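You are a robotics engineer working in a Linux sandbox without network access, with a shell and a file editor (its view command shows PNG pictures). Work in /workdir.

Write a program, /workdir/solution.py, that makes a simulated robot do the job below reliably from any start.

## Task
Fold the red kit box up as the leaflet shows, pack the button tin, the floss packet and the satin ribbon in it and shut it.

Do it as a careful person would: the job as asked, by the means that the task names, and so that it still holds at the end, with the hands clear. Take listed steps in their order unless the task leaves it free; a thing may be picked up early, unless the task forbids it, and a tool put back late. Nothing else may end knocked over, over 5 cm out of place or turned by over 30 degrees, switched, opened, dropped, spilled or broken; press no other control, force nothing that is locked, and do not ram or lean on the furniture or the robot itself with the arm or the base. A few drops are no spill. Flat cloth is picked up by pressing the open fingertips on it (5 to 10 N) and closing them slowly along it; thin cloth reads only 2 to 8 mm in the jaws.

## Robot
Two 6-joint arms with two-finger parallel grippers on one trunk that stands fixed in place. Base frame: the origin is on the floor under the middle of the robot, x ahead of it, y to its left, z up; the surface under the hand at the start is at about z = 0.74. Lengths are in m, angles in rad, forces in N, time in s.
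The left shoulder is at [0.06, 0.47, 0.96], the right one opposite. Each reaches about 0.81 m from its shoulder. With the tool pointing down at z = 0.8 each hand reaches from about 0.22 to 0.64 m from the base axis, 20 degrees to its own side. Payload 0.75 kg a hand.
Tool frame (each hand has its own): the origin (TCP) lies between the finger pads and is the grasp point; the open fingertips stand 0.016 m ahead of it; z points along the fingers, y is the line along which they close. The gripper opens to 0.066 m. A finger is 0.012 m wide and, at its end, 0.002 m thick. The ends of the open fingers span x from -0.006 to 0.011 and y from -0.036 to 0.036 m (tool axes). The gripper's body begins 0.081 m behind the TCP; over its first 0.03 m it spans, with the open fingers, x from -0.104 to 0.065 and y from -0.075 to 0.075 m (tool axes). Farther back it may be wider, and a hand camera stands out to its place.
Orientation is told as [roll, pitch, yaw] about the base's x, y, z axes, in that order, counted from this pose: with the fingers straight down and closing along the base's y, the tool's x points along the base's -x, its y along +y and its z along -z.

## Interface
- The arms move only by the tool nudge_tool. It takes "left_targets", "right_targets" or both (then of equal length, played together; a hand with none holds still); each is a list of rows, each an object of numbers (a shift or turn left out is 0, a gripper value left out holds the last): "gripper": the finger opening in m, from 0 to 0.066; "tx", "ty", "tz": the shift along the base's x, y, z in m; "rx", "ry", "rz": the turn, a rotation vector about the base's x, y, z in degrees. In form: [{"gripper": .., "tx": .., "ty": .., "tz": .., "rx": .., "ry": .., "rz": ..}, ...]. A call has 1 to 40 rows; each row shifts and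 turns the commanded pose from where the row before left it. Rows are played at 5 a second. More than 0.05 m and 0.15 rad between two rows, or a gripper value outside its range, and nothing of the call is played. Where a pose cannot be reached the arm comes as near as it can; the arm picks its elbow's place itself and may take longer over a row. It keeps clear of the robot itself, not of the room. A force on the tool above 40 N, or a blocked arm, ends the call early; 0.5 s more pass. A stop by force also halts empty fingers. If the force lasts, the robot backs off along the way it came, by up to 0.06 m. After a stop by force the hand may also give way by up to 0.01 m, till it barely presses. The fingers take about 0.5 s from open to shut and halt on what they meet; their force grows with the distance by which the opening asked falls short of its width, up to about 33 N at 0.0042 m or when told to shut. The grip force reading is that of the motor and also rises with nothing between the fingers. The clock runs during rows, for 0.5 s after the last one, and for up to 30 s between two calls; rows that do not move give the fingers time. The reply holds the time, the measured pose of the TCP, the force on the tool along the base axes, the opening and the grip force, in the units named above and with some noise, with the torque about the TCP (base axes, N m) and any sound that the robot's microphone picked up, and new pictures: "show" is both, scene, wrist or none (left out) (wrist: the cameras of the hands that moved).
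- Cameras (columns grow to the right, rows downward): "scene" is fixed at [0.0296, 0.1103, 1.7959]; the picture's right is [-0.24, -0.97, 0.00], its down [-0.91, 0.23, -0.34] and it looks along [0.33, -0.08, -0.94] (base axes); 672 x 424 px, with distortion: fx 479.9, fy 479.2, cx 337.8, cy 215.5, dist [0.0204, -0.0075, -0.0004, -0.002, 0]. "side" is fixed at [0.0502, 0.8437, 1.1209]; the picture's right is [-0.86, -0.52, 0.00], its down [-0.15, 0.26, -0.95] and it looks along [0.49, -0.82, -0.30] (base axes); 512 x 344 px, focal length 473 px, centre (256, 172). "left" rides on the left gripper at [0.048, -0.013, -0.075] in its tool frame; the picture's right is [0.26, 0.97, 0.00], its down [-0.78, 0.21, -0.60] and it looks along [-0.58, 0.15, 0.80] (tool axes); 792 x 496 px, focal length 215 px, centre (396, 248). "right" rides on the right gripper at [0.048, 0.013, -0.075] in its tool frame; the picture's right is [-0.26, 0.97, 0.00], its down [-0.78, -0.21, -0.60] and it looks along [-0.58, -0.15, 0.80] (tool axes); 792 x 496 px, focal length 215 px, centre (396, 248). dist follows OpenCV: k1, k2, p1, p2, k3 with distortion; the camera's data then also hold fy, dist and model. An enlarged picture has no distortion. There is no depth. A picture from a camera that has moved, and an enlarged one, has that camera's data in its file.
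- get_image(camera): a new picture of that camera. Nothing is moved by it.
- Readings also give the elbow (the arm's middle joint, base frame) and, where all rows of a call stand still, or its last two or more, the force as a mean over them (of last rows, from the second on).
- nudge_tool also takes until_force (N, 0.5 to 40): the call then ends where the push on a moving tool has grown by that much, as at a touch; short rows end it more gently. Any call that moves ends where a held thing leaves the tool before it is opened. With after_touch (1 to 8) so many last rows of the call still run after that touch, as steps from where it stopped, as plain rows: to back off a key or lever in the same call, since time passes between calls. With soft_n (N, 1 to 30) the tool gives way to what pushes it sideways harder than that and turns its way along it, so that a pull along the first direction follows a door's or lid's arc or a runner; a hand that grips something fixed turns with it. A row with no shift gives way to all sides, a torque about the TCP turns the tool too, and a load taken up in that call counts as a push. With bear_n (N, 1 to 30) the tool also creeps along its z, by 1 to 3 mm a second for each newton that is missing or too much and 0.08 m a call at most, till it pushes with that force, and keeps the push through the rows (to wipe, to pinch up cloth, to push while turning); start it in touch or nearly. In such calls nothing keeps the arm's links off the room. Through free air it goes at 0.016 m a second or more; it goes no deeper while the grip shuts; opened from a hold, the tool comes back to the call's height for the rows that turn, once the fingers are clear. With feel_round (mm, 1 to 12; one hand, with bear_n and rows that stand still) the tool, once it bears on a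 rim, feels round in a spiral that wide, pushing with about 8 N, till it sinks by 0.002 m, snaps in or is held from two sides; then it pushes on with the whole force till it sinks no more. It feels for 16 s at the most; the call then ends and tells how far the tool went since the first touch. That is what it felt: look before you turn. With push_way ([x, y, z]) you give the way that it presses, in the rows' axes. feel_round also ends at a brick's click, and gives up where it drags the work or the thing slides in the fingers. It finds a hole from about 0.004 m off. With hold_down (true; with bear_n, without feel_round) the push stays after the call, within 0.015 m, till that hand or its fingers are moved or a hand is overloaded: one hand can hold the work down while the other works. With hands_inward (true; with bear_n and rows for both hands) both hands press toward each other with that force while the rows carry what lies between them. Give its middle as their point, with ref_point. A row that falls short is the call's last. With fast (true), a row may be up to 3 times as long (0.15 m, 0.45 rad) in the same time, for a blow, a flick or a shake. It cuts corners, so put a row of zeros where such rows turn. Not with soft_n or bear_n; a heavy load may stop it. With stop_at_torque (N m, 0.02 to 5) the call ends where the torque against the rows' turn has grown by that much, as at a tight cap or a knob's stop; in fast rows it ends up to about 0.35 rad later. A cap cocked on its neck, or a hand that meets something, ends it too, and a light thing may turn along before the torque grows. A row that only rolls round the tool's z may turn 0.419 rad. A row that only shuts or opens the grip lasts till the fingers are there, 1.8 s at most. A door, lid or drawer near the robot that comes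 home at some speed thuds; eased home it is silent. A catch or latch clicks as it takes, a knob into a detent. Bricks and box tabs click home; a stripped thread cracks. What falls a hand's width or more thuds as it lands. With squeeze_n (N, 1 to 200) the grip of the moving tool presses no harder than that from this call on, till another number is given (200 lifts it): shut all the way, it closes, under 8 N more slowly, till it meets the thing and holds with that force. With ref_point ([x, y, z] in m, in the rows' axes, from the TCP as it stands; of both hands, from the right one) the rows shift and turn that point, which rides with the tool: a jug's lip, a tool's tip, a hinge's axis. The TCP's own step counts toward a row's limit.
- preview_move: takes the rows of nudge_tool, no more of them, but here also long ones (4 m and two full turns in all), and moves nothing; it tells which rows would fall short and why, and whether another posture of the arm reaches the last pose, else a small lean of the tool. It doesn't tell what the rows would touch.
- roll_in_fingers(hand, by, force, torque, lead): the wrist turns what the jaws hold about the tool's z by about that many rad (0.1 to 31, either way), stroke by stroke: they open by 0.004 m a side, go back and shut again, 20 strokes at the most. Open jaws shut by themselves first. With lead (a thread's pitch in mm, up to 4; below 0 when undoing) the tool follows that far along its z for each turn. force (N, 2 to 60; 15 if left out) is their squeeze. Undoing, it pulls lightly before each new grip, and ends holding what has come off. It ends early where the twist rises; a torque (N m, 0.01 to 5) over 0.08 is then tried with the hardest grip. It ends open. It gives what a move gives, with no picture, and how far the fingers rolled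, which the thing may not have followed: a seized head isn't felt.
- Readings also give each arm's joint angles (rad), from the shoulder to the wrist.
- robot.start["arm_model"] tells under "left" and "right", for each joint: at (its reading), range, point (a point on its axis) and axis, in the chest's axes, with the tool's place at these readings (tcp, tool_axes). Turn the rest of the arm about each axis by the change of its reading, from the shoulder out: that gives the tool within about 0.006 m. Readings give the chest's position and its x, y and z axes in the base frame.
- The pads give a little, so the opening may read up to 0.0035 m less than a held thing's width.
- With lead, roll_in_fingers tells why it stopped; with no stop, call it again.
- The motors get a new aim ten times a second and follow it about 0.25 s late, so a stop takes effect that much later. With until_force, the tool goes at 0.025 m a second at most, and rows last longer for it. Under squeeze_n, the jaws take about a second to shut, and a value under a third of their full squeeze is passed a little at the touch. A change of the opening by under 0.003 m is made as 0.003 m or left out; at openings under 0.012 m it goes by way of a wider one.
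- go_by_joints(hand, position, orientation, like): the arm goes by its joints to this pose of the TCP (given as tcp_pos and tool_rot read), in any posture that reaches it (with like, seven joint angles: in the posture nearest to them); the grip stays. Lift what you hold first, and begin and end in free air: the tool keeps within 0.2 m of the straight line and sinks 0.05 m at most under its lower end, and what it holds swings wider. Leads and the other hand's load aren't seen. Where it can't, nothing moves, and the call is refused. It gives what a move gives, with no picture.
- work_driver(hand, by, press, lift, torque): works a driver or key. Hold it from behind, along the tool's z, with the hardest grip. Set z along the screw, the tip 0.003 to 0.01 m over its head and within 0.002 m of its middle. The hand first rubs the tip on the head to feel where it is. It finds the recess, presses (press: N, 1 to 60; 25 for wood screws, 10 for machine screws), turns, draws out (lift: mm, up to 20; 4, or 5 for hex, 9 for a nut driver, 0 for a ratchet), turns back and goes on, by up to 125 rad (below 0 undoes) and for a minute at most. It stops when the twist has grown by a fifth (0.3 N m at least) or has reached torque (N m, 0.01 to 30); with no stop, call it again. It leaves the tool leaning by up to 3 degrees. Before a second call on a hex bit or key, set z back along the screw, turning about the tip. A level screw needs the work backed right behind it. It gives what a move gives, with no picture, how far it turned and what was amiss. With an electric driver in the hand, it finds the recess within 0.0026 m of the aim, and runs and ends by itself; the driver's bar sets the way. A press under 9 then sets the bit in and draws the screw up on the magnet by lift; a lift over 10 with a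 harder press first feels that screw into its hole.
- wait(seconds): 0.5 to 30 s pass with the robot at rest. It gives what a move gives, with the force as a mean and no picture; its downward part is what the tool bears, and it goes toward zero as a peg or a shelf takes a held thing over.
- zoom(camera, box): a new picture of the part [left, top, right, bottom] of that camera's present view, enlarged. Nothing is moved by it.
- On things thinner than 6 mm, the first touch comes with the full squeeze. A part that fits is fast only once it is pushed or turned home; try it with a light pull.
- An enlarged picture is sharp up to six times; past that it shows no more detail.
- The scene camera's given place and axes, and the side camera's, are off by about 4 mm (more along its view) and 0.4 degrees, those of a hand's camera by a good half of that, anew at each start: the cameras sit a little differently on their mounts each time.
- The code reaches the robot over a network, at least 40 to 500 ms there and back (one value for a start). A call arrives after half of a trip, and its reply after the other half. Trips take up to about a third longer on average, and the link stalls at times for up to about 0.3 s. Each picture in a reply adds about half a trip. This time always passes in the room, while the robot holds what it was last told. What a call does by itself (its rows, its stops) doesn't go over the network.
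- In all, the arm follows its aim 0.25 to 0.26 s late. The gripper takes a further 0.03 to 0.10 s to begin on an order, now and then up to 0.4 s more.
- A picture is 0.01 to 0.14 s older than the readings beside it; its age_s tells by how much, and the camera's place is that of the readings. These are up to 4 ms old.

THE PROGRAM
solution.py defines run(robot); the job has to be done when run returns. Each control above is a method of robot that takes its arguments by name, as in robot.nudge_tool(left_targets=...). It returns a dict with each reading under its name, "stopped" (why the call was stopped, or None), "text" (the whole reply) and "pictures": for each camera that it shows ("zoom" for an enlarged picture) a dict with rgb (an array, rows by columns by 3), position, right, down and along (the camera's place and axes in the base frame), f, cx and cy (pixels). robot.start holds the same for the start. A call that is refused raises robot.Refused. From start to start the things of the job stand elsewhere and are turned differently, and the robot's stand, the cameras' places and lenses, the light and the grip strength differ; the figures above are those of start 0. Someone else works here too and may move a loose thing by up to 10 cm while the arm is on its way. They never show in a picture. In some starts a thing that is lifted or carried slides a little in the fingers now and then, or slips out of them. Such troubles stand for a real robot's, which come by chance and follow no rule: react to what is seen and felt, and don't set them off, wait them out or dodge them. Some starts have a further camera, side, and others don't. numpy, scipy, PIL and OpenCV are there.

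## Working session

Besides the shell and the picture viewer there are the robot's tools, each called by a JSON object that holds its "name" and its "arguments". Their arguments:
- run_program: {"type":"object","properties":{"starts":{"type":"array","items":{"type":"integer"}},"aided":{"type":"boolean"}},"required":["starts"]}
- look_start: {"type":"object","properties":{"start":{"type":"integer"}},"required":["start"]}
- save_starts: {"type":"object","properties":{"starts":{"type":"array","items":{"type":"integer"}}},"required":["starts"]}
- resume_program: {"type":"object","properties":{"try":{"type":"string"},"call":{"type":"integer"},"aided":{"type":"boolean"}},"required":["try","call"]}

Start 0 reads:
clock: 0.0
left_tcp_pos: [0.4698, 0.2965, 0.9715]
left_tool_rot: [0.007, 0.019, -0.004]
left_wrist_force: [0.2, 0.0, 0.3]
left_wrist_torque: [0.01, -0.03, -0.02]
left_gripper_width: 0.066
left_grip_force: 0.0
left_joint angles: [0.4, 0.332, 0.0, 1.417, 0.002, 1.414, 0.396]
left_elbow: [0.2019, 0.4099, 1.2238]
right_tcp_pos: [0.3348, -0.1104, 1.0312]
right_tool_rot: [-0.019, 0.016, 0.007]
right_wrist_force: [0.3, -0.4, -0.2]
right_wrist_torque: [-0.06, -0.01, 0.0]
right_gripper_width: 0.066
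right_grip_force: 0.0
right_joint angles: [0.918, 0.346, 0.0, 1.196, 0.002, 1.625, 0.911]
right_elbow: [0.1559, -0.345, 1.2221]
chest position: [-0.0002, -0.0001, 0.9599]
chest axes: [[1.0, 0.0, 0.0], [0.0, 1.0, 0.0], [0.0, 0.0, 1.0]]
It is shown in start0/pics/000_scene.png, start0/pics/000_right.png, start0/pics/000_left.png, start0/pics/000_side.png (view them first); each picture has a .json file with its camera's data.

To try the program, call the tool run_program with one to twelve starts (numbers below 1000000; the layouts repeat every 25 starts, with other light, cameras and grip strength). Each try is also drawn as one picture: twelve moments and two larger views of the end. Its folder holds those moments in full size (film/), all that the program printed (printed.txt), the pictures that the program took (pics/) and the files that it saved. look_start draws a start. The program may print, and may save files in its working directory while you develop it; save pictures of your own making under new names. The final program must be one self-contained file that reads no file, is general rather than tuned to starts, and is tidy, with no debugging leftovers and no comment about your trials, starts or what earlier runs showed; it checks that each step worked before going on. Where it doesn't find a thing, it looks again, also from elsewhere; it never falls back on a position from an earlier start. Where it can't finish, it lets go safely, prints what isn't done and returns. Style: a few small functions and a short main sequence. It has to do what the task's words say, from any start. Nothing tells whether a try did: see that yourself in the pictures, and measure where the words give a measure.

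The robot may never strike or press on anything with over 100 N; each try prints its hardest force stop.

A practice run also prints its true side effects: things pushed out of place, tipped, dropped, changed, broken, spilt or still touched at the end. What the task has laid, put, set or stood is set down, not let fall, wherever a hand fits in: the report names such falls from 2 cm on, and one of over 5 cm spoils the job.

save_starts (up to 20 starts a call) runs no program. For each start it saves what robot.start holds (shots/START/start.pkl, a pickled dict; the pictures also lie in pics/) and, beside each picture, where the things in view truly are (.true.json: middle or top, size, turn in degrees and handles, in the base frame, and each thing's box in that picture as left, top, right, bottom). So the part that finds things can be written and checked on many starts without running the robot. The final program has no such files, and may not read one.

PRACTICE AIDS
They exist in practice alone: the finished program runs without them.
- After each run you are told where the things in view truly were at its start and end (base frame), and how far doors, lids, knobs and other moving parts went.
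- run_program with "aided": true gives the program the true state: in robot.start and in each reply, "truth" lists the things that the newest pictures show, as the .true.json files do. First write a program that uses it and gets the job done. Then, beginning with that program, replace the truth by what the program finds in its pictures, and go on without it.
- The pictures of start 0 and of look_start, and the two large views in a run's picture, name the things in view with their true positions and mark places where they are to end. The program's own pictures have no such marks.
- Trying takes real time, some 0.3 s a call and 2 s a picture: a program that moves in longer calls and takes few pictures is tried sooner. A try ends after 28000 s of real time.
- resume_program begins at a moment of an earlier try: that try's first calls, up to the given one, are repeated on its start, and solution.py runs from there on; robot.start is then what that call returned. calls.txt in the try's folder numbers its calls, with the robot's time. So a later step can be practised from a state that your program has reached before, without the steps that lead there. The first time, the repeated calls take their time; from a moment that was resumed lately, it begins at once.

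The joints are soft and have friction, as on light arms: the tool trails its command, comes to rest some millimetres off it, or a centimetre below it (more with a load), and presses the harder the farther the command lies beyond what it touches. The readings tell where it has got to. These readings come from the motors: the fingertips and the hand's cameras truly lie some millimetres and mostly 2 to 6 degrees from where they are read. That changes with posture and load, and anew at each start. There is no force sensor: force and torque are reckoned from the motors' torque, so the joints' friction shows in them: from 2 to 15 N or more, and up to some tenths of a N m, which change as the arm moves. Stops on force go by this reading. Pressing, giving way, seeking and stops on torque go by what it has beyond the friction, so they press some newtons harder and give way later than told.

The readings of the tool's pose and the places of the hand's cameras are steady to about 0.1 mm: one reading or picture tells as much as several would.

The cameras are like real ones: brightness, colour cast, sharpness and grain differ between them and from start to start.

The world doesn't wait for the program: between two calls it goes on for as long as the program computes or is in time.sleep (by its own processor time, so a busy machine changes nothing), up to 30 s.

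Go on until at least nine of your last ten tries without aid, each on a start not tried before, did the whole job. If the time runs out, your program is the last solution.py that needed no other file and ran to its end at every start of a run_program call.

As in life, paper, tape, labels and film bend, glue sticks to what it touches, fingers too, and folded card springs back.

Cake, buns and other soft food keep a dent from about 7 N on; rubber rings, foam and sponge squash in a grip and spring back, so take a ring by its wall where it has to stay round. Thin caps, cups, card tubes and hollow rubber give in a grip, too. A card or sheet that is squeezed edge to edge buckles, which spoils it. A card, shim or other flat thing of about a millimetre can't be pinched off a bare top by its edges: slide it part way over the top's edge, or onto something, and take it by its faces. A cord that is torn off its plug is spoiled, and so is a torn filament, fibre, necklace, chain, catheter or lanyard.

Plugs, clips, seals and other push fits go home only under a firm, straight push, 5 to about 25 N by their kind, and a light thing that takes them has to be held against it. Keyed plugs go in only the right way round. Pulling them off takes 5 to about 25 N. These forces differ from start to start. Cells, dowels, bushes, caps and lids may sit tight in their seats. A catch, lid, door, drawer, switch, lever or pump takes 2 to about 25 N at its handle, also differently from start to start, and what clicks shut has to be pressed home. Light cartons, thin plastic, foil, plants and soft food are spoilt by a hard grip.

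```bash
cd /workdir; ls -laR . | head -50; for f in start0/pics/*.json; do echo $f; cat $f; echo; done; nproc; free -g; python3 -V
```

```text
.:
total 16
drwxr-xr-x  4 agent agent 4096 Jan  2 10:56 .
drwxr-xr-x 22 root  root  4096 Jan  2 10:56 ..
drwxr-xr-x  2 agent agent 4096 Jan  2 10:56 pics
drwxr-xr-x  3 agent agent 4096 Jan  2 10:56 start0

./pics:
total 8
drwxr-xr-x 2 agent agent 4096 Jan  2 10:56 .
drwxr-xr-x 4 agent agent 4096 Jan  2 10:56 ..

./start0:
total 12
drwxr-xr-x 3 agent agent 4096 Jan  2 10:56 .
drwxr-xr-x 4 agent agent 4096 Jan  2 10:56 ..
drwxr-xr-x 2 agent agent 4096 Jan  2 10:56 pics

./start0/pics:
total 1768
drwxr-xr-x 2 agent agent   4096 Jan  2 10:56 .
drwxr-xr-x 3 agent agent   4096 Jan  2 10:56 ..
-rw-r--r-- 1 agent agent    194 Jan  1  1970 000_left.json
-rw-r--r-- 1 agent agent 577640 Jan  1  1970 000_left.png
-rw-r--r-- 1 agent agent    201 Jan  1  1970 000_right.json
-rw-r--r-- 1 agent agent 526234 Jan  1  1970 000_right.png
-rw-r--r-- 1 agent agent    278 Jan  1  1970 000_scene.json
-rw-r--r-- 1 agent agent 376105 Jan  1  1970 000_scene.png
-rw-r--r-- 1 agent agent    197 Jan  1  1970 000_side.json
-rw-r--r-- 1 agent agent 296130 Jan  1  1970 000_side.png
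start0/pics/000_left.json
{"position": [0.4229, 0.2818, 1.0473], "right": [-0.2545, 0.967, 0.0119], "down": [0.7871, 0.2, 0.5834], "along": [0.5618, 0.1578, -0.8121], "f": 215.1, "cx": 396.0, "cy": 248.0, "age_s": 0.046}
start0/pics/000_right.json
{"position": [0.2874, -0.0962, 1.1063], "right": [0.2486, 0.9684, -0.0218], "down": [0.7859, -0.1885, 0.5889], "along": [0.5661, -0.1636, -0.8079], "f": 215.1, "cx": 396.0, "cy": 248.0, "age_s": 0.044}
start0/pics/000_scene.json
{"position": [0.0296, 0.1103, 1.7959], "right": [-0.2418, -0.9703, 0.0], "down": [-0.9127, 0.2274, -0.3396], "along": [0.3295, -0.0821, -0.9406], "f": 479.9, "cx": 337.8, "cy": 215.5, "fy": 479.2, "dist": [0.0204, -0.0075, -0.0004, -0.002, 0], "model": "radial", "age_s": 0.014}
start0/pics/000_side.json
{"position": [0.0502, 0.8437, 1.1209], "right": [-0.856, -0.5171, 0.0], "down": [-0.1548, 0.2562, -0.9541], "along": [0.4933, -0.8167, -0.2994], "f": 472.6, "cx": 256.0, "cy": 172.0, "age_s": 0.02}
2
               total        used        free      shared  buff/cache   available
Mem:               3           0           3           0           0           3
Swap:              0           0           0
Python 3.13.15
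```

View /workdir/start0/pics/000_scene.png

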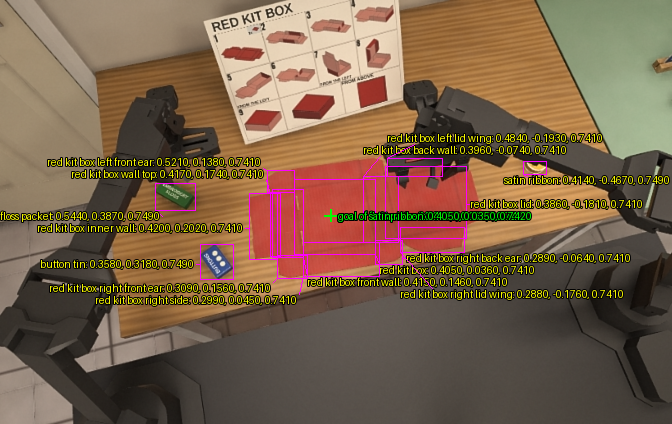

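View /workdir/start0/pics/000_right.png

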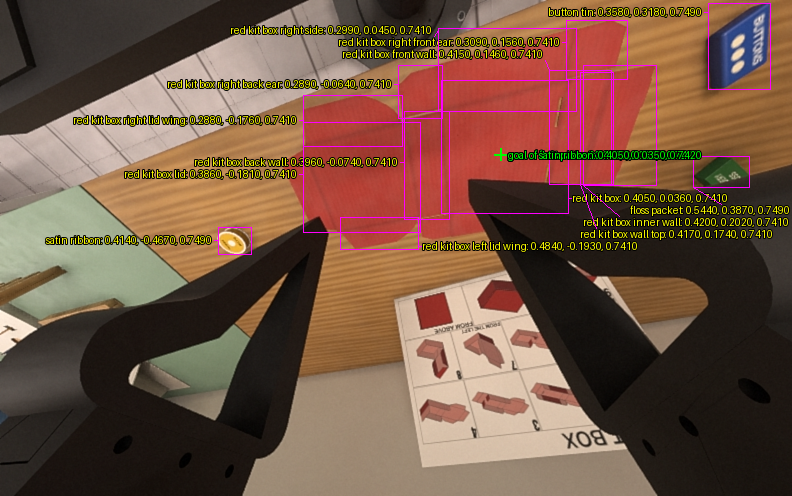

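View /workdir/start0/pics/000_left.png

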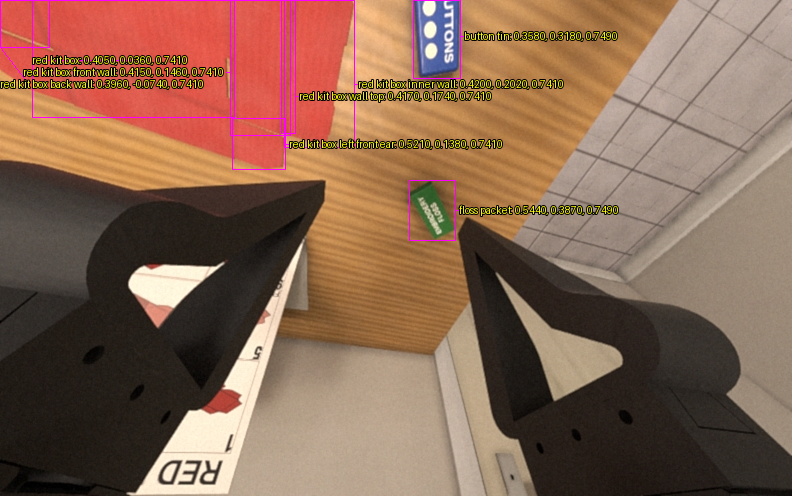

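View /workdir/start0/pics/000_side.png

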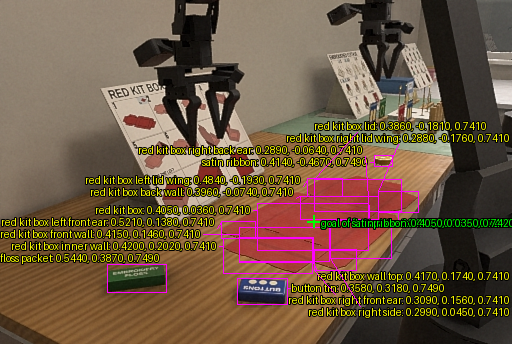

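{"name": "save_starts", "arguments": {"starts": [0,1,2,3,4,5,6,7,8,9,10,11]}}

```text
shots/0: start.pkl, pics/000_scene.true.json, pics/000_right.true.json, pics/000_left.true.json, pics/000_side.true.json
shots/1: start.pkl, pics/000_scene.true.json, pics/000_right.true.json, pics/000_left.true.json, pics/000_side.true.json
shots/2: start.pkl, pics/000_scene.true.json, pics/000_right.true.json, pics/000_left.true.json, pics/000_side.true.json
shots/3: start.pkl, pics/000_scene.true.json, pics/000_right.true.json, pics/000_left.true.json, pics/000_side.true.json
shots/4: start.pkl, pics/000_scene.true.json, pics/000_right.true.json, pics/000_left.true.json, pics/000_side.true.json
shots/5: start.pkl, pics/000_scene.true.json, pics/000_right.true.json, pics/000_left.true.json, pics/000_side.true.json
shots/6: start.pkl, pics/000_scene.true.json, pics/000_right.true.json, pics/000_left.true.json, pics/000_side.true.json
shots/7: start.pkl, pics/000_scene.true.json, pics/000_right.true.json, pics/000_left.true.json, pics/000_side.true.json
shots/8: start.pkl, pics/000_scene.true.json, pics/000_right.true.json, pics/000_left.true.json, pics/000_side.true.json
shots/9: start.pkl, pics/000_scene.true.json, pics/000_right.true.json, pics/000_left.true.json, pics/000_side.true.json
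shots/10: start.pkl, pics/000_scene.true.json, pics/000_right.true.json, pics/000_left.true.json, pics/000_side.true.json
shots/11: start.pkl, pics/000_scene.true.json, pics/000_right.true.json, pics/000_left.true.json, pics/000_side.true.json
```

```bash
cd /workdir; cat > solution.py <<'EOF'
import numpy as np, pickle
from PIL import Image
def run(robot):
    s = robot.start
    print({k: (v if k not in ('pictures',) else list(v)) for k, v in s.items()})
    print([m for m in dir(robot) if not m.startswith('_')])
    for i,(cam,box) in enumerate([("scene",[200,0,410,145]),("scene",[200,0,310,75]),("scene",[300,0,410,75]),("scene",[215,60,325,145]),("scene",[300,45,410,120]),("scene",[235,140,490,300]),("side",[95,70,245,215])]):
        try:
            r = robot.zoom(camera=cam, box=box)
            print(r['text'])
            p = r['pictures']['zoom']
            print({k:v for k,v in p.items() if k!='rgb'}, p['rgb'].shape)
        except Exception as e:
            print(e)
EOF
```

```text
(no output)
```

{"name": "run_program", "arguments": {"starts": [0], "aided": true}}

```text
start 0: the program ran to its end; ended at 2 s after 7 calls; force stops 0; side effects: none; picture: runs/002_start0/film.png
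truly, at the start (base frame, m): red kit box middle [0.405, 0.036, 0.741], turned 175.0 degrees; button tin middle [0.358, 0.318, 0.749], turned 24.0 degrees; red kit box inside top [0.405, 0.035, 0.742], turned 175.0 degrees; floss packet middle [0.544, 0.387, 0.749], turned -134.0 degrees; satin ribbon middle [0.414, -0.467, 0.749], turned -1.0 degrees; red kit box inner wall middle [0.42, 0.202, 0.741], turned to -0.0 degrees (shut 90.0, open 0.0); red kit box wall top middle [0.417, 0.174, 0.741], turned to -0.0 degrees (shut 90.0, open 0.0); red kit box front wall middle [0.415, 0.146, 0.741], turned to -0.0 degrees (shut 90.0, open 0.0); red kit box left front ear middle [0.521, 0.138, 0.741], turned to -0.0 degrees (shut 90.0, open 0.0); red kit box right back ear middle [0.289, -0.064, 0.741], turned to 0.0 degrees (shut 90.0, open 0.0); red kit box back wall middle [0.396, -0.074, 0.741], turned to -0.0 degrees (shut 90.0, open 0.0); red kit box right lid wing middle [0.288, -0.176, 0.741], turned to 0.0 degrees (shut 90.0, open 0.0); red kit box lid middle [0.386, -0.181, 0.741], turned to 0.0 degrees (shut 90.0, open 0.0); red kit box right front ear middle [0.309, 0.156, 0.741], turned to -0.0 degrees (shut 90.0, open 0.0); red kit box right side middle [0.299, 0.045, 0.741], turned to -0.0 degrees (shut 90.0, open 0.0); red kit box left lid wing middle [0.484, -0.193, 0.741], turned to 0.0 degrees (shut 90.0, open 0.0)
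truly, at the end (base frame, m): red kit box middle [0.405, 0.036, 0.741], turned 175.0 degrees; button tin middle [0.358, 0.318, 0.749], turned 24.0 degrees; red kit box inside top [0.405, 0.035, 0.742], turned 175.0 degrees; floss packet middle [0.544, 0.387, 0.749], turned -134.0 degrees; satin ribbon middle [0.414, -0.467, 0.749], turned -1.0 degrees; red kit box inner wall middle [0.42, 0.202, 0.741], turned to -0.0 degrees (shut 90.0, open 0.0); red kit box wall top middle [0.417, 0.174, 0.741], turned to -0.0 degrees (shut 90.0, open 0.0); red kit box front wall middle [0.415, 0.146, 0.741], turned to -0.0 degrees (shut 90.0, open 0.0); red kit box left front ear middle [0.521, 0.138, 0.741], turned to -0.0 degrees (shut 90.0, open 0.0); red kit box right back ear middle [0.289, -0.064, 0.741], turned to 0.0 degrees (shut 90.0, open 0.0); red kit box back wall middle [0.396, -0.074, 0.741], turned to -0.0 degrees (shut 90.0, open 0.0); red kit box right lid wing middle [0.288, -0.176, 0.741], turned to 0.0 degrees (shut 90.0, open 0.0); red kit box lid middle [0.386, -0.181, 0.741], turned to 0.0 degrees (shut 90.0, open 0.0); red kit box right front ear middle [0.309, 0.156, 0.741], turned to -0.0 degrees (shut 90.0, open 0.0); red kit box right side middle [0.299, 0.045, 0.741], turned to -0.0 degrees (shut 90.0, open 0.0); red kit box left back ear middle [0.502, -0.083, 0.741], turned to 0.0 degrees (shut 90.0, open 0.0)
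truly, parts that move: red kit box inner wall turns from 90 (shut) to 0 (open) degrees: -0 at the start, -0 to -0 on the way, -0 at the end; red kit box wall top turns from 90 (shut) to 0 (open) degrees: -0 at the start, -0 to -0 on the way, -0 at the end; red kit box front wall turns from 90 (shut) to 0 (open) degrees: -0 at the start, -0 to -0 on the way, -0 at the end; red kit box left front ear turns from 90 (shut) to 0 (open) degrees: -0 at the start, -0 to -0 on the way, -0 at the end; red kit box right back ear turns from 90 (shut) to 0 (open) degrees: 0 at the start, 0 to 0 on the way, 0 at the end; red kit box back wall turns from 90 (shut) to 0 (open) degrees: -0 at the start, -0 to -0 on the way, -0 at the end; red kit box right lid wing turns from 90 (shut) to 0 (open) degrees: 0 at the start, 0 to 0 on the way, 0 at the end; red kit box lid turns from 90 (shut) to 0 (open) degrees: 0 at the start, 0 to 0 on the way, 0 at the end
.1066, 0.271], [0.3361, -0.1085, 0.1662]], 'axis': [[0.0, 0.0, 1.0], [-0.7946, 0.6072, 0.0], [0.0, 0.0, 0.0], [-0.7946, 0.6072, 0.0], [0.6069, 0.7942, 0.0294], [-0.7946, 0.6071, 0.0011], [-0.0157, -0.0187, -0.9997]], 'slides': [False, False, False, False, False, False, False], 'tcp': [0.3347, -0.1103, 0.0713], 'tool_axes': [[-0.9999, -0.0062, 0.015], [-0.0064, 0.9998, -0.0186], [-0.0149, -0.0187, -0.9997]]}}}
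['Refused', 'start']
2.92 times; it has an f, cx and cy of its own
{'position': array([0.0296, 0.1103, 1.7959]), 'right': array([-0.2418, -0.9703,  0.    ]), 'down': array([-0.9127,  0.2274, -0.3396]), 'along': array([ 0.3295, -0.0821, -0.9406]), 'f': 1402.2, 'cx': 430.8, 'cy': 627.9, 'age_s': 0.024} (422, 672, 3)
5.64 times; it has an f, cx and cy of its own
{'position': array([0.0296, 0.1103, 1.7959]), 'right': array([-0.2418, -0.9703,  0.    ]), 'down': array([-0.9127,  0.2274, -0.3396]), 'along': array([ 0.3295, -0.0821, -0.9406]), 'f': 2708.0, 'cx': 799.8, 'cy': 1212.2, 'age_s': 0.035} (422, 672, 3)
5.66 times; it has an f, cx and cy of its own
{'position': array([0.0296, 0.1103, 1.7959]), 'right': array([-0.2418, -0.9703,  0.    ]), 'down': array([-0.9127,  0.2274, -0.3396]), 'along': array([ 0.3295, -0.0821, -0.9406]), 'f': 2716.9, 'cx': 238.1, 'cy': 1216.7, 'age_s': 0.045} (422, 672, 3)
4.97 times; it has an f, cx and cy of its own
{'position': array([0.0296, 0.1103, 1.7959]), 'right': array([-0.2418, -0.9703,  0.    ]), 'down': array([-0.9127,  0.2274, -0.3396]), 'along': array([ 0.3295, -0.0821, -0.9406]), 'f': 2385.1, 'cx': 671.4, 'cy': 772.0, 'age_s': 0.033} (422, 672, 3)
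5.65 times; it has an f, cx and cy of its own
{'position': array([0.0296, 0.1103, 1.7959]), 'right': array([-0.2418, -0.9703,  0.    ]), 'down': array([-0.9127,  0.2274, -0.3396]), 'along': array([ 0.3295, -0.0821, -0.9406]), 'f': 2711.0, 'cx': 238.5, 'cy': 962.0, 'age_s': 0.043} (422, 672, 3)
2.64 times; it has an f, cx and cy of its own
{'position': array([0.0296, 0.1103, 1.7959]), 'right': array([-0.2418, -0.9703,  0.    ]), 'down': array([-0.9127,  0.2274, -0.3396]), 'along': array([ 0.3295, -0.0821, -0.9406]), 'f': 1265.6, 'cx': 270.5, 'cy': 199.3, 'age_s': 0.021} (422, 672, 3)
2.37 times; it has an f, cx and cy of its own
{'position': array([0.0502, 0.8437, 1.1209]), 'right': array([-0.856 , -0.5171,  0.    ]), 'down': array([-0.1548,  0.2562, -0.9541]), 'along': array([ 0.4933, -0.8167, -0.2994]), 'f': 1121.1, 'cx': 460.0, 'cy': 242.0, 'age_s': 0.02} (344, 512, 3)
```

```bash
cd /workdir; ls -R runs | head -60; cat runs/002_start0/printed.txt | head -5; cat runs/002_start0/calls.txt; cat shots/0/pics/000_scene.true.json; ls shots/*/pics
```

```text
runs:
002_start0

runs/002_start0:
calls.txt
film
film.png
pics
printed.txt
solution.py

runs/002_start0/film:
00_0s.png
01_0s.png
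02_0s.png
03_0s.png
04_0s.png
05_0s.png
06_2s.png
07_2s.png
08_2s.png
09_2s.png
10_2s.png
11_2s.png

runs/002_start0/pics:
000_left.json
000_left.png
000_right.json
000_right.png
000_scene.json
000_scene.png
000_side.json
000_side.png
001_zoom.json
001_zoom.png
002_zoom.json
002_zoom.png
003_zoom.json
003_zoom.png
004_zoom.json
004_zoom.png
005_zoom.json
005_zoom.png
006_zoom.json
006_zoom.png
007_zoom.json
007_zoom.png
{'stopped': None, 'text': 'clock: 0.0\nleft_tcp_pos: [0.4698, 0.2965, 0.9715]\nleft_tool_rot: [0.007, 0.019, -0.004]\nleft_wrist_force: [0.2, 0.0, 0.3]\nleft_wrist_torque: [0.01, -0.03, -0.02]\nleft_gripper_width: 0.066\nleft_grip_force: 0.0\nleft_joint angles: [0.4, 0.332, 0.0, 1.417, 0.002, 1.414, 0.396]\nleft_elbow: [0.2019, 0.4099, 1.2238]\nright_tcp_pos: [0.3348, -0.1104, 1.0312]\nright_tool_rot: [-0.019, 0.016, 0.007]\nright_wrist_force: [0.3, -0.4, -0.2]\nright_wrist_torque: [-0.06, -0.01, 0.0]\nright_gripper_width: 0.066\nright_grip_force: 0.0\nright_joint angles: [0.918, 0.346, 0.0, 1.196, 0.002, 1.625, 0.911]\nright_elbow: [0.1559, -0.345, 1.2221]\nchest position: [-0.0002, -0.0001, 0.9599]\nchest axes: [[1.0, 0.0, 0.0], [0.0, 1.0, 0.0], [0.0, 0.0, 1.0]]', 'clock': 0.0, 'left_tcp_pos': [0.4698, 0.2965, 0.9715], 'left_tool_rot': [0.007, 0.019, -0.004], 'left_wrist_force': [0.2, 0.0, 0.3], 'left_wrist_torque': [0.01, -0.03, -0.02], 'left_gripper_width': 0.066, 'left_grip_force': 0.0, 'left_joint angles': [0.4, 0.332, 0.0, 1.417, 0.002, 1.414, 0.396], 'left_elbow': [0.2019, 0.4099, 1.2238], 'right_tcp_pos': [0.3348, -0.1104, 1.0312], 'right_tool_rot': [-0.019, 0.016, 0.007], 'right_wrist_force': [0.3, -0.4, -0.2], 'right_wrist_torque': [-0.06, -0.01, 0.0], 'right_gripper_width': 0.066, 'right_grip_force': 0.0, 'right_joint angles': [0.918, 0.346, 0.0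, 1.196, 0.002, 1.625, 0.911], 'right_elbow': [0.1559, -0.345, 1.2221], 'chest position': [-0.0002, -0.0001, 0.9599], 'chest axes': [[1.0, 0.0, 0.0], [0.0, 1.0, 0.0], [0.0, 0.0, 1.0]], 'truth': [{'name': 'red kit box', 'centre': [0.405, 0.036, 0.741], 'size': [0.162, 0.169, 0.002], 'yaw': 175.0, 'tilt': 0, 'foot_top_z': [0.74, 0.742]}, {'name': 'button tin', 'centre': [0.358, 0.318, 0.749], 'size': [0.07, 0.042, 0.018], 'yaw': 24.0, 'tilt': 0, 'foot_top_z': [0.74, 0.758]}, {'name': 'red kit box inside', 'top': [0.405, 0.035, 0.742], 'size': [0.136, 0.136], 'yaw': 175.0}, {'name': 'floss packet', 'centre': [0.544, 0.387, 0.749], 'size': [0.085, 0.036, 0.018], 'yaw': -134.0, 'tilt': 0, 'foot_top_z': [0.74, 0.758]}, {'name': 'satin ribbon', 'centre': [0.414, -0.467, 0.749], 'size': [0.05, 0.05, 0.018], 'yaw': -1.0, 'tilt': 0, 'foot_top_z': [0.74, 0.758]}, {'name': 'red kit box inner wall', 'centre': [0.42, 0.202, 0.741], 'handles': [[0.421, 0.22, 0.741]], 'moves': 'turns', 'axis': [1.0, -0.09, 0.0], 'pivot': [0.418, 0.177, 0.741], 'now': -0.0, 'shut_open': [90.0, 0.0]}, {'name': 'red kit box wall top', 'centre': [0.417, 0.174, 0.741], 'moves': 'turns', 'axis': [1.0, -0.09, 0.0], 'pivot': [0.417, 0.172, 0.741], 'now': -0.0, 'shut_open': [90.0, 0.0]}, {'name': 'red kit box front wall', 'centre': [0.415, 0.146, 0.741], 'moves': 'turns', 'axis': [1.0, -0.09, 0.0], 'pivot': [0.413, 0.12, 0.741], 'now': -0.0, 'shut_open': [90.0, 0.0]}, {'name': 'red kit box left front ear', 'centre': [0.521, 0.138, 0.741], 'handles': [[0.513, 0.161, 0.741]], 'moves': 'turns', 'axis': [1.0, -0.09, 0.0], 'pivot': [0.52, 0.108, 0.741], 'now': -0.0, 'shut_open': [90.0, 0.0]}, {'name': 'red kit box right back ear', 'centre': [0.289, -0.064, 0.741], 'handles': [[0.292, -0.086, 0.741]], 'moves': 'turns',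 'axis': [-1.0, 0.09, 0.0], 'pivot': [0.291, -0.037, 0.741], 'now': 0.0, 'shut_open': [90.0, 0.0]}, {'name': 'red kit box back wall', 'centre': [0.396, -0.074, 0.741], 'moves': 'turns', 'axis': [-1.0, 0.09, 0.0], 'pivot': [0.398, -0.048, 0.741], 'now': -0.0, 'shut_open': [90.0, 0.0]}, {'name': 'red kit box right lid wing', 'centre': [0.288, -0.176, 0.741], 'handles': [[0.271, -0.187, 0.741]], 'moves': 'turns', 'axis': [0.09, 1.0, 0.0], 'pivot': [0.309, -0.175, 0.741], 'now': 0.0, 'shut_open': [90.0, 0.0]}, {'name': 'red kit box lid', 'centre': [0.386, -0.181, 0.741], 'moves': 'turns', 'axis': [-1.0, 0.09, 0.0], 'pivot': [0.393, -0.1, 0.741], 'now': 0.0, 'shut_open': [90.0, 0.0]}, {'name': 'red kit box right front ear', 'centre': [0.309, 0.156, 0.741], 'handles': [[0.315, 0.179, 0.741]], 'moves': 'turns', 'axis': [1.0, -0.09, 0.0], 'pivot': [0.305, 0.127, 0.741], 'now': -0.0, 'shut_open': [90.0, 0.0]}, {'name': 'red kit box right side', 'centre': [0.299, 0.045, 0.741], 'moves': 'turns', 'axis': [0.09, 1.0, 0.0], 'pivot': [0.325, 0.043, 0.741], 'now': -0.0, 'shut_open': [90.0, 0.0]}, {'name': 'red kit box left lid wing', 'centre': [0.484, -0.193, 0.741], 'handles': [[0.499, -0.207, 0.741]], 'moves': 'turns', 'axis': [-0.09, -1.0, 0.0], 'pivot': [0.464, -0.188, 0.741], 'now': 0.0, 'shut_open': [90.0, 0.0]}], 'pictures': ['scene', 'right', 'left', 'side'], 'arm_model': {'left': {'at': [0.4002, 0.33126, 0.0, 1.41773, 0.00122, 1.41389, 0.39636], 'range': [[-3.05433, 3.05433], [-1.81514, 1.22173], [0.0, 0.0], [0.03491, 3.10669], [-3.05433, 3.05433], [-1.8326, 2.19911], [-3.05433, 3.05433]], 'point': [[0.06, 0.47, -0.048], [0.06, 0.47, 0.0], [0.06, 0.47, 0.0], [0.2017, 0.4101, 0.2643], [0.383, 0.3334, 0.2289], [0.4736, 0.295, 0.2112], [0.4715, 0.2958, 0.1064]], 'axis': [[0.0, 0.0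, -1.0], [0.3896, 0.921, 0.0], [0.0, 0.0, 0.0], [0.3896, 0.921, 0.0], [-0.9064, 0.3834, 0.1772], [0.3894, 0.9211, -0.0012], [0.02, -0.0072, 0.9998]], 'slides': [False, False, False, False, False, False, False], 'tcp': [0.4697, 0.2965, 0.0115], 'tool_axes': [[-0.9998, 0.0028, 0.0193], [0.0029, 1.0, 0.0071], [-0.0192, 0.0072, -0.9998]]}, 'right': {'at': [0.91822, 0.34523, 0.0, 1.19625, 0.00105, 1.62455, 0.91124], 'range': [[-3.05433, 3.05433], [-1.81514, 1.22173], [0.0, 0.0], [0.03491, 3.10669], [-3.05433, 3.05433], [-1.8326, 2.19911], [-3.05433, 3.05433]], 'point': [[0.06, -0.47, -0.0481], [0.06, -0.47, 0.0], [0.06, -0.47, 0.0], [0.1557, -0.3448, 0.2622], [0.277, -0.186, 0.268], [0.3377, -0.1066, 0.271], [0.3361, -0.1085, 0.1662]], 'axis': [[0.0, 0.0, 1.0], [-0.7946, 0.6072, 0.0], [0.0, 0.0, 0.0], [-0.7946, 0.6072, 0.0], [0.6069, 0.7942, 0.0294], [-0.7946, 0.6071, 0.0011], [-0.0157, -0.0187, -0.9997]], 'slides': [False, False, False, False, False, False, False], 'tcp': [0.3347, -0.1103, 0.0713], 'tool_axes': [[-0.9999, -0.0062, 0.015], [-0.0064, 0.9998, -0.0186], [-0.0149, -0.0187, -0.9997]]}}}
['Refused', 'start']
2.92 times; it has an f, cx and cy of its own
{'position': array([0.0296, 0.1103, 1.7959]), 'right': array([-0.2418, -0.9703,  0.    ]), 'down': array([-0.9127,  0.2274, -0.3396]), 'along': array([ 0.3295, -0.0821, -0.9406]), 'f': 1402.2, 'cx': 430.8, 'cy': 627.9, 'age_s': 0.024} (422, 672, 3)
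5.64 times; it has an f, cx and cy of its own
1 0.1 s zoom
2 0.3 s zoom
3 0.5 s zoom
4 0.8 s zoom
5 1.0 s zoom
6 1.2 s zoom
7 1.4 s zoom
{"time_s": 0.0, "things": [{"name": "red kit box", "centre": [0.405, 0.036, 0.741], "size": [0.162, 0.169, 0.002], "yaw": 175.0, "tilt": 0, "foot_top_z": [0.74, 0.742], "box": [294, 179, 375, 254]}, {"name": "button tin", "centre": [0.358, 0.318, 0.749], "size": [0.07, 0.042, 0.018], "yaw": 24.0, "tilt": 0, "foot_top_z": [0.74, 0.758], "box": [200, 244, 233, 279]}, {"name": "red kit box inside", "top": [0.405, 0.035, 0.742], "size": [0.136, 0.136], "yaw": 175.0}, {"name": "floss packet", "centre": [0.544, 0.387, 0.749], "size": [0.085, 0.036, 0.018], "yaw": -134.0, "tilt": 0, "foot_top_z": [0.74, 0.758], "box": [155, 183, 195, 210]}, {"name": "satin ribbon", "centre": [0.414, -0.467, 0.749], "size": [0.05, 0.05, 0.018], "yaw": -1.0, "tilt": 0, "foot_top_z": [0.74, 0.758], "box": [523, 161, 546, 174]}, {"name": "red kit box inner wall", "centre": [0.42, 0.202, 0.741], "handles": [[0.421, 0.22, 0.741]], "moves": "turns", "axis": [1.0, -0.09, 0.0], "pivot": [0.418, 0.177, 0.741], "now": -0.0, "shut_open": [90.0, 0.0], "box": [249, 193, 277, 259]}, {"name": "red kit box wall top", "centre": [0.417, 0.174, 0.741], "moves": "turns", "axis": [1.0, -0.09, 0.0], "pivot": [0.417, 0.172, 0.741], "now": -0.0, "shut_open": [90.0, 0.0], "box": [270, 193, 280, 256]}, {"name": "red kit box front wall", "centre": [0.415, 0.146, 0.741], "moves": "turns", "axis": [1.0, -0.09, 0.0], "pivot": [0.413, 0.12, 0.741], "now": -0.0, "shut_open": [90.0, 0.0], "box": [272, 189, 303, 257]}, {"name": "red kit box left front ear", "centre": [0.521, 0.138, 0.741], "handles": [[0.513, 0.161, 0.741]], "moves": "turns", "axis": [1.0, -0.09, 0.0], "pivot": [0.52, 0.108, 0.741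], "now": -0.0, "shut_open": [90.0, 0.0], "box": [267, 170, 294, 192]}, {"name": "red kit box right back ear", "centre": [0.289, -0.064, 0.741], "handles": [[0.292, -0.086, 0.741]], "moves": "turns", "axis": [-1.0, 0.09, 0.0], "pivot": [0.291, -0.037, 0.741], "now": 0.0, "shut_open": [90.0, 0.0], "box": [375, 240, 402, 264]}, {"name": "red kit box back wall", "centre": [0.396, -0.074, 0.741], "moves": "turns", "axis": [-1.0, 0.09, 0.0], "pivot": [0.398, -0.048, 0.741], "now": -0.0, "shut_open": [90.0, 0.0], "box": [363, 176, 398, 242]}, {"name": "red kit box right lid wing", "centre": [0.288, -0.176, 0.741], "handles": [[0.271, -0.187, 0.741]], "moves": "turns", "axis": [0.09, 1.0, 0.0], "pivot": [0.309, -0.175, 0.741], "now": 0.0, "shut_open": [90.0, 0.0], "box": [400, 227, 464, 252]}, {"name": "red kit box lid", "centre": [0.386, -0.181, 0.741], "moves": "turns", "axis": [-1.0, 0.09, 0.0], "pivot": [0.393, -0.1, 0.741], "now": 0.0, "shut_open": [90.0, 0.0], "box": [385, 166, 466, 238]}, {"name": "red kit box right front ear", "centre": [0.309, 0.156, 0.741], "handles": [[0.315, 0.179, 0.741]], "moves": "turns", "axis": [1.0, -0.09, 0.0], "pivot": [0.305, 0.127, 0.741], "now": -0.0, "shut_open": [90.0, 0.0], "box": [277, 255, 307, 278]}, {"name": "red kit box right side", "centre": [0.299, 0.045, 0.741], "moves": "turns", "axis": [0.09, 1.0, 0.0], "pivot": [0.325, 0.043, 0.741], "now": -0.0, "shut_open": [90.0, 0.0], "box": [303, 242, 379, 276]}, {"name": "red kit box left lid wing", "centre": [0.484, -0.193, 0.741], "handles": [[0.499, -0.207, 0.741]], "moves": "turns", "axis": [-0.09, -1.0, 0.0], "pivot": [0.464, -0.188, 0.741], "now": 0.0, "shut_open": [90.0, 0.0], "box": [387, 158, 442, 176]}]}shots/0/pics:
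000_left.json
000_left.png
000_left.true.json
000_right.json
000_right.png
000_right.true.json
000_scene.json
000_scene.png
000_scene.true.json
000_side.json
000_side.png
000_side.true.json

shots/1/pics:
000_left.json
000_left.png
000_left.true.json
000_right.json
000_right.png
000_right.true.json
000_scene.json
000_scene.png
000_scene.true.json
000_side.json
000_side.png
000_side.true.json

shots/10/pics:
000_left.json
000_left.png
000_left.true.json
000_right.json
000_right.png
000_right.true.json
000_scene.json
000_scene.png
000_scene.true.json
000_side.json
000_side.png
000_side.true.json

shots/11/pics:
000_left.json
000_left.png
000_left.true.json
000_right.json
000_right.png
000_right.true.json
000_scene.json
000_scene.png
000_scene.true.json
000_side.json
000_side.png
000_side.true.json

shots/2/pics:
000_left.json
000_left.png
000_left.true.json
000_right.json
000_right.png
000_right.true.json
000_scene.json
000_scene.png
000_scene.true.json
000_side.json
000_side.png
000_side.true.json

shots/3/pics:
000_left.json
000_left.png
000_left.true.json
000_right.json
000_right.png
000_right.true.json
000_scene.json
000_scene.png
000_scene.true.json
000_side.json
000_side.png
000_side.true.json

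shots/4/pics:
000_left.json
000_left.png
000_left.true.json
000_right.json
000_right.png
000_right.true.json
000_scene.json
000_scene.png
000_scene.true.json
000_side.json
000_side.png
000_side.true.json

shots/5/pics:
000_left.json
000_left.png
000_left.true.json
000_right.json
000_right.png
000_right.true.json
000_scene.json
000_scene.png
000_scene.true.json
000_side.json
000_side.png
000_side.true.json

shots/6/pics:
000_left.json
000_left.png
000_left.true.json
000_right.json
000_right.png
000_right.true.json
000_scene.json
000_scene.png
000_scene.true.json
000_side.json
000_side.png
000_side.true.json

shots/7/pics:
000_left.json
000_left.png
000_left.true.json
000_right.json
000_right.png
000_right.true.json
000_scene.json
000_scene.png
000_scene.true.json
000_side.json
000_side.png
000_side.true.json

shots/8/pics:
000_left.json
000_left.png
000_left.true.json
000_right.json
000_right.png
000_right.true.json
000_scene.json
000_scene.png
000_scene.true.json
000_side.json
000_side.png
000_side.true.json

shots/9/pics:
000_left.json
000_left.png
000_left.true.json
000_right.json
000_right.png
000_right.true.json
000_scene.json
000_scene.png
000_scene.true.json
000_side.json
000_side.png
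000_side.true.json
```

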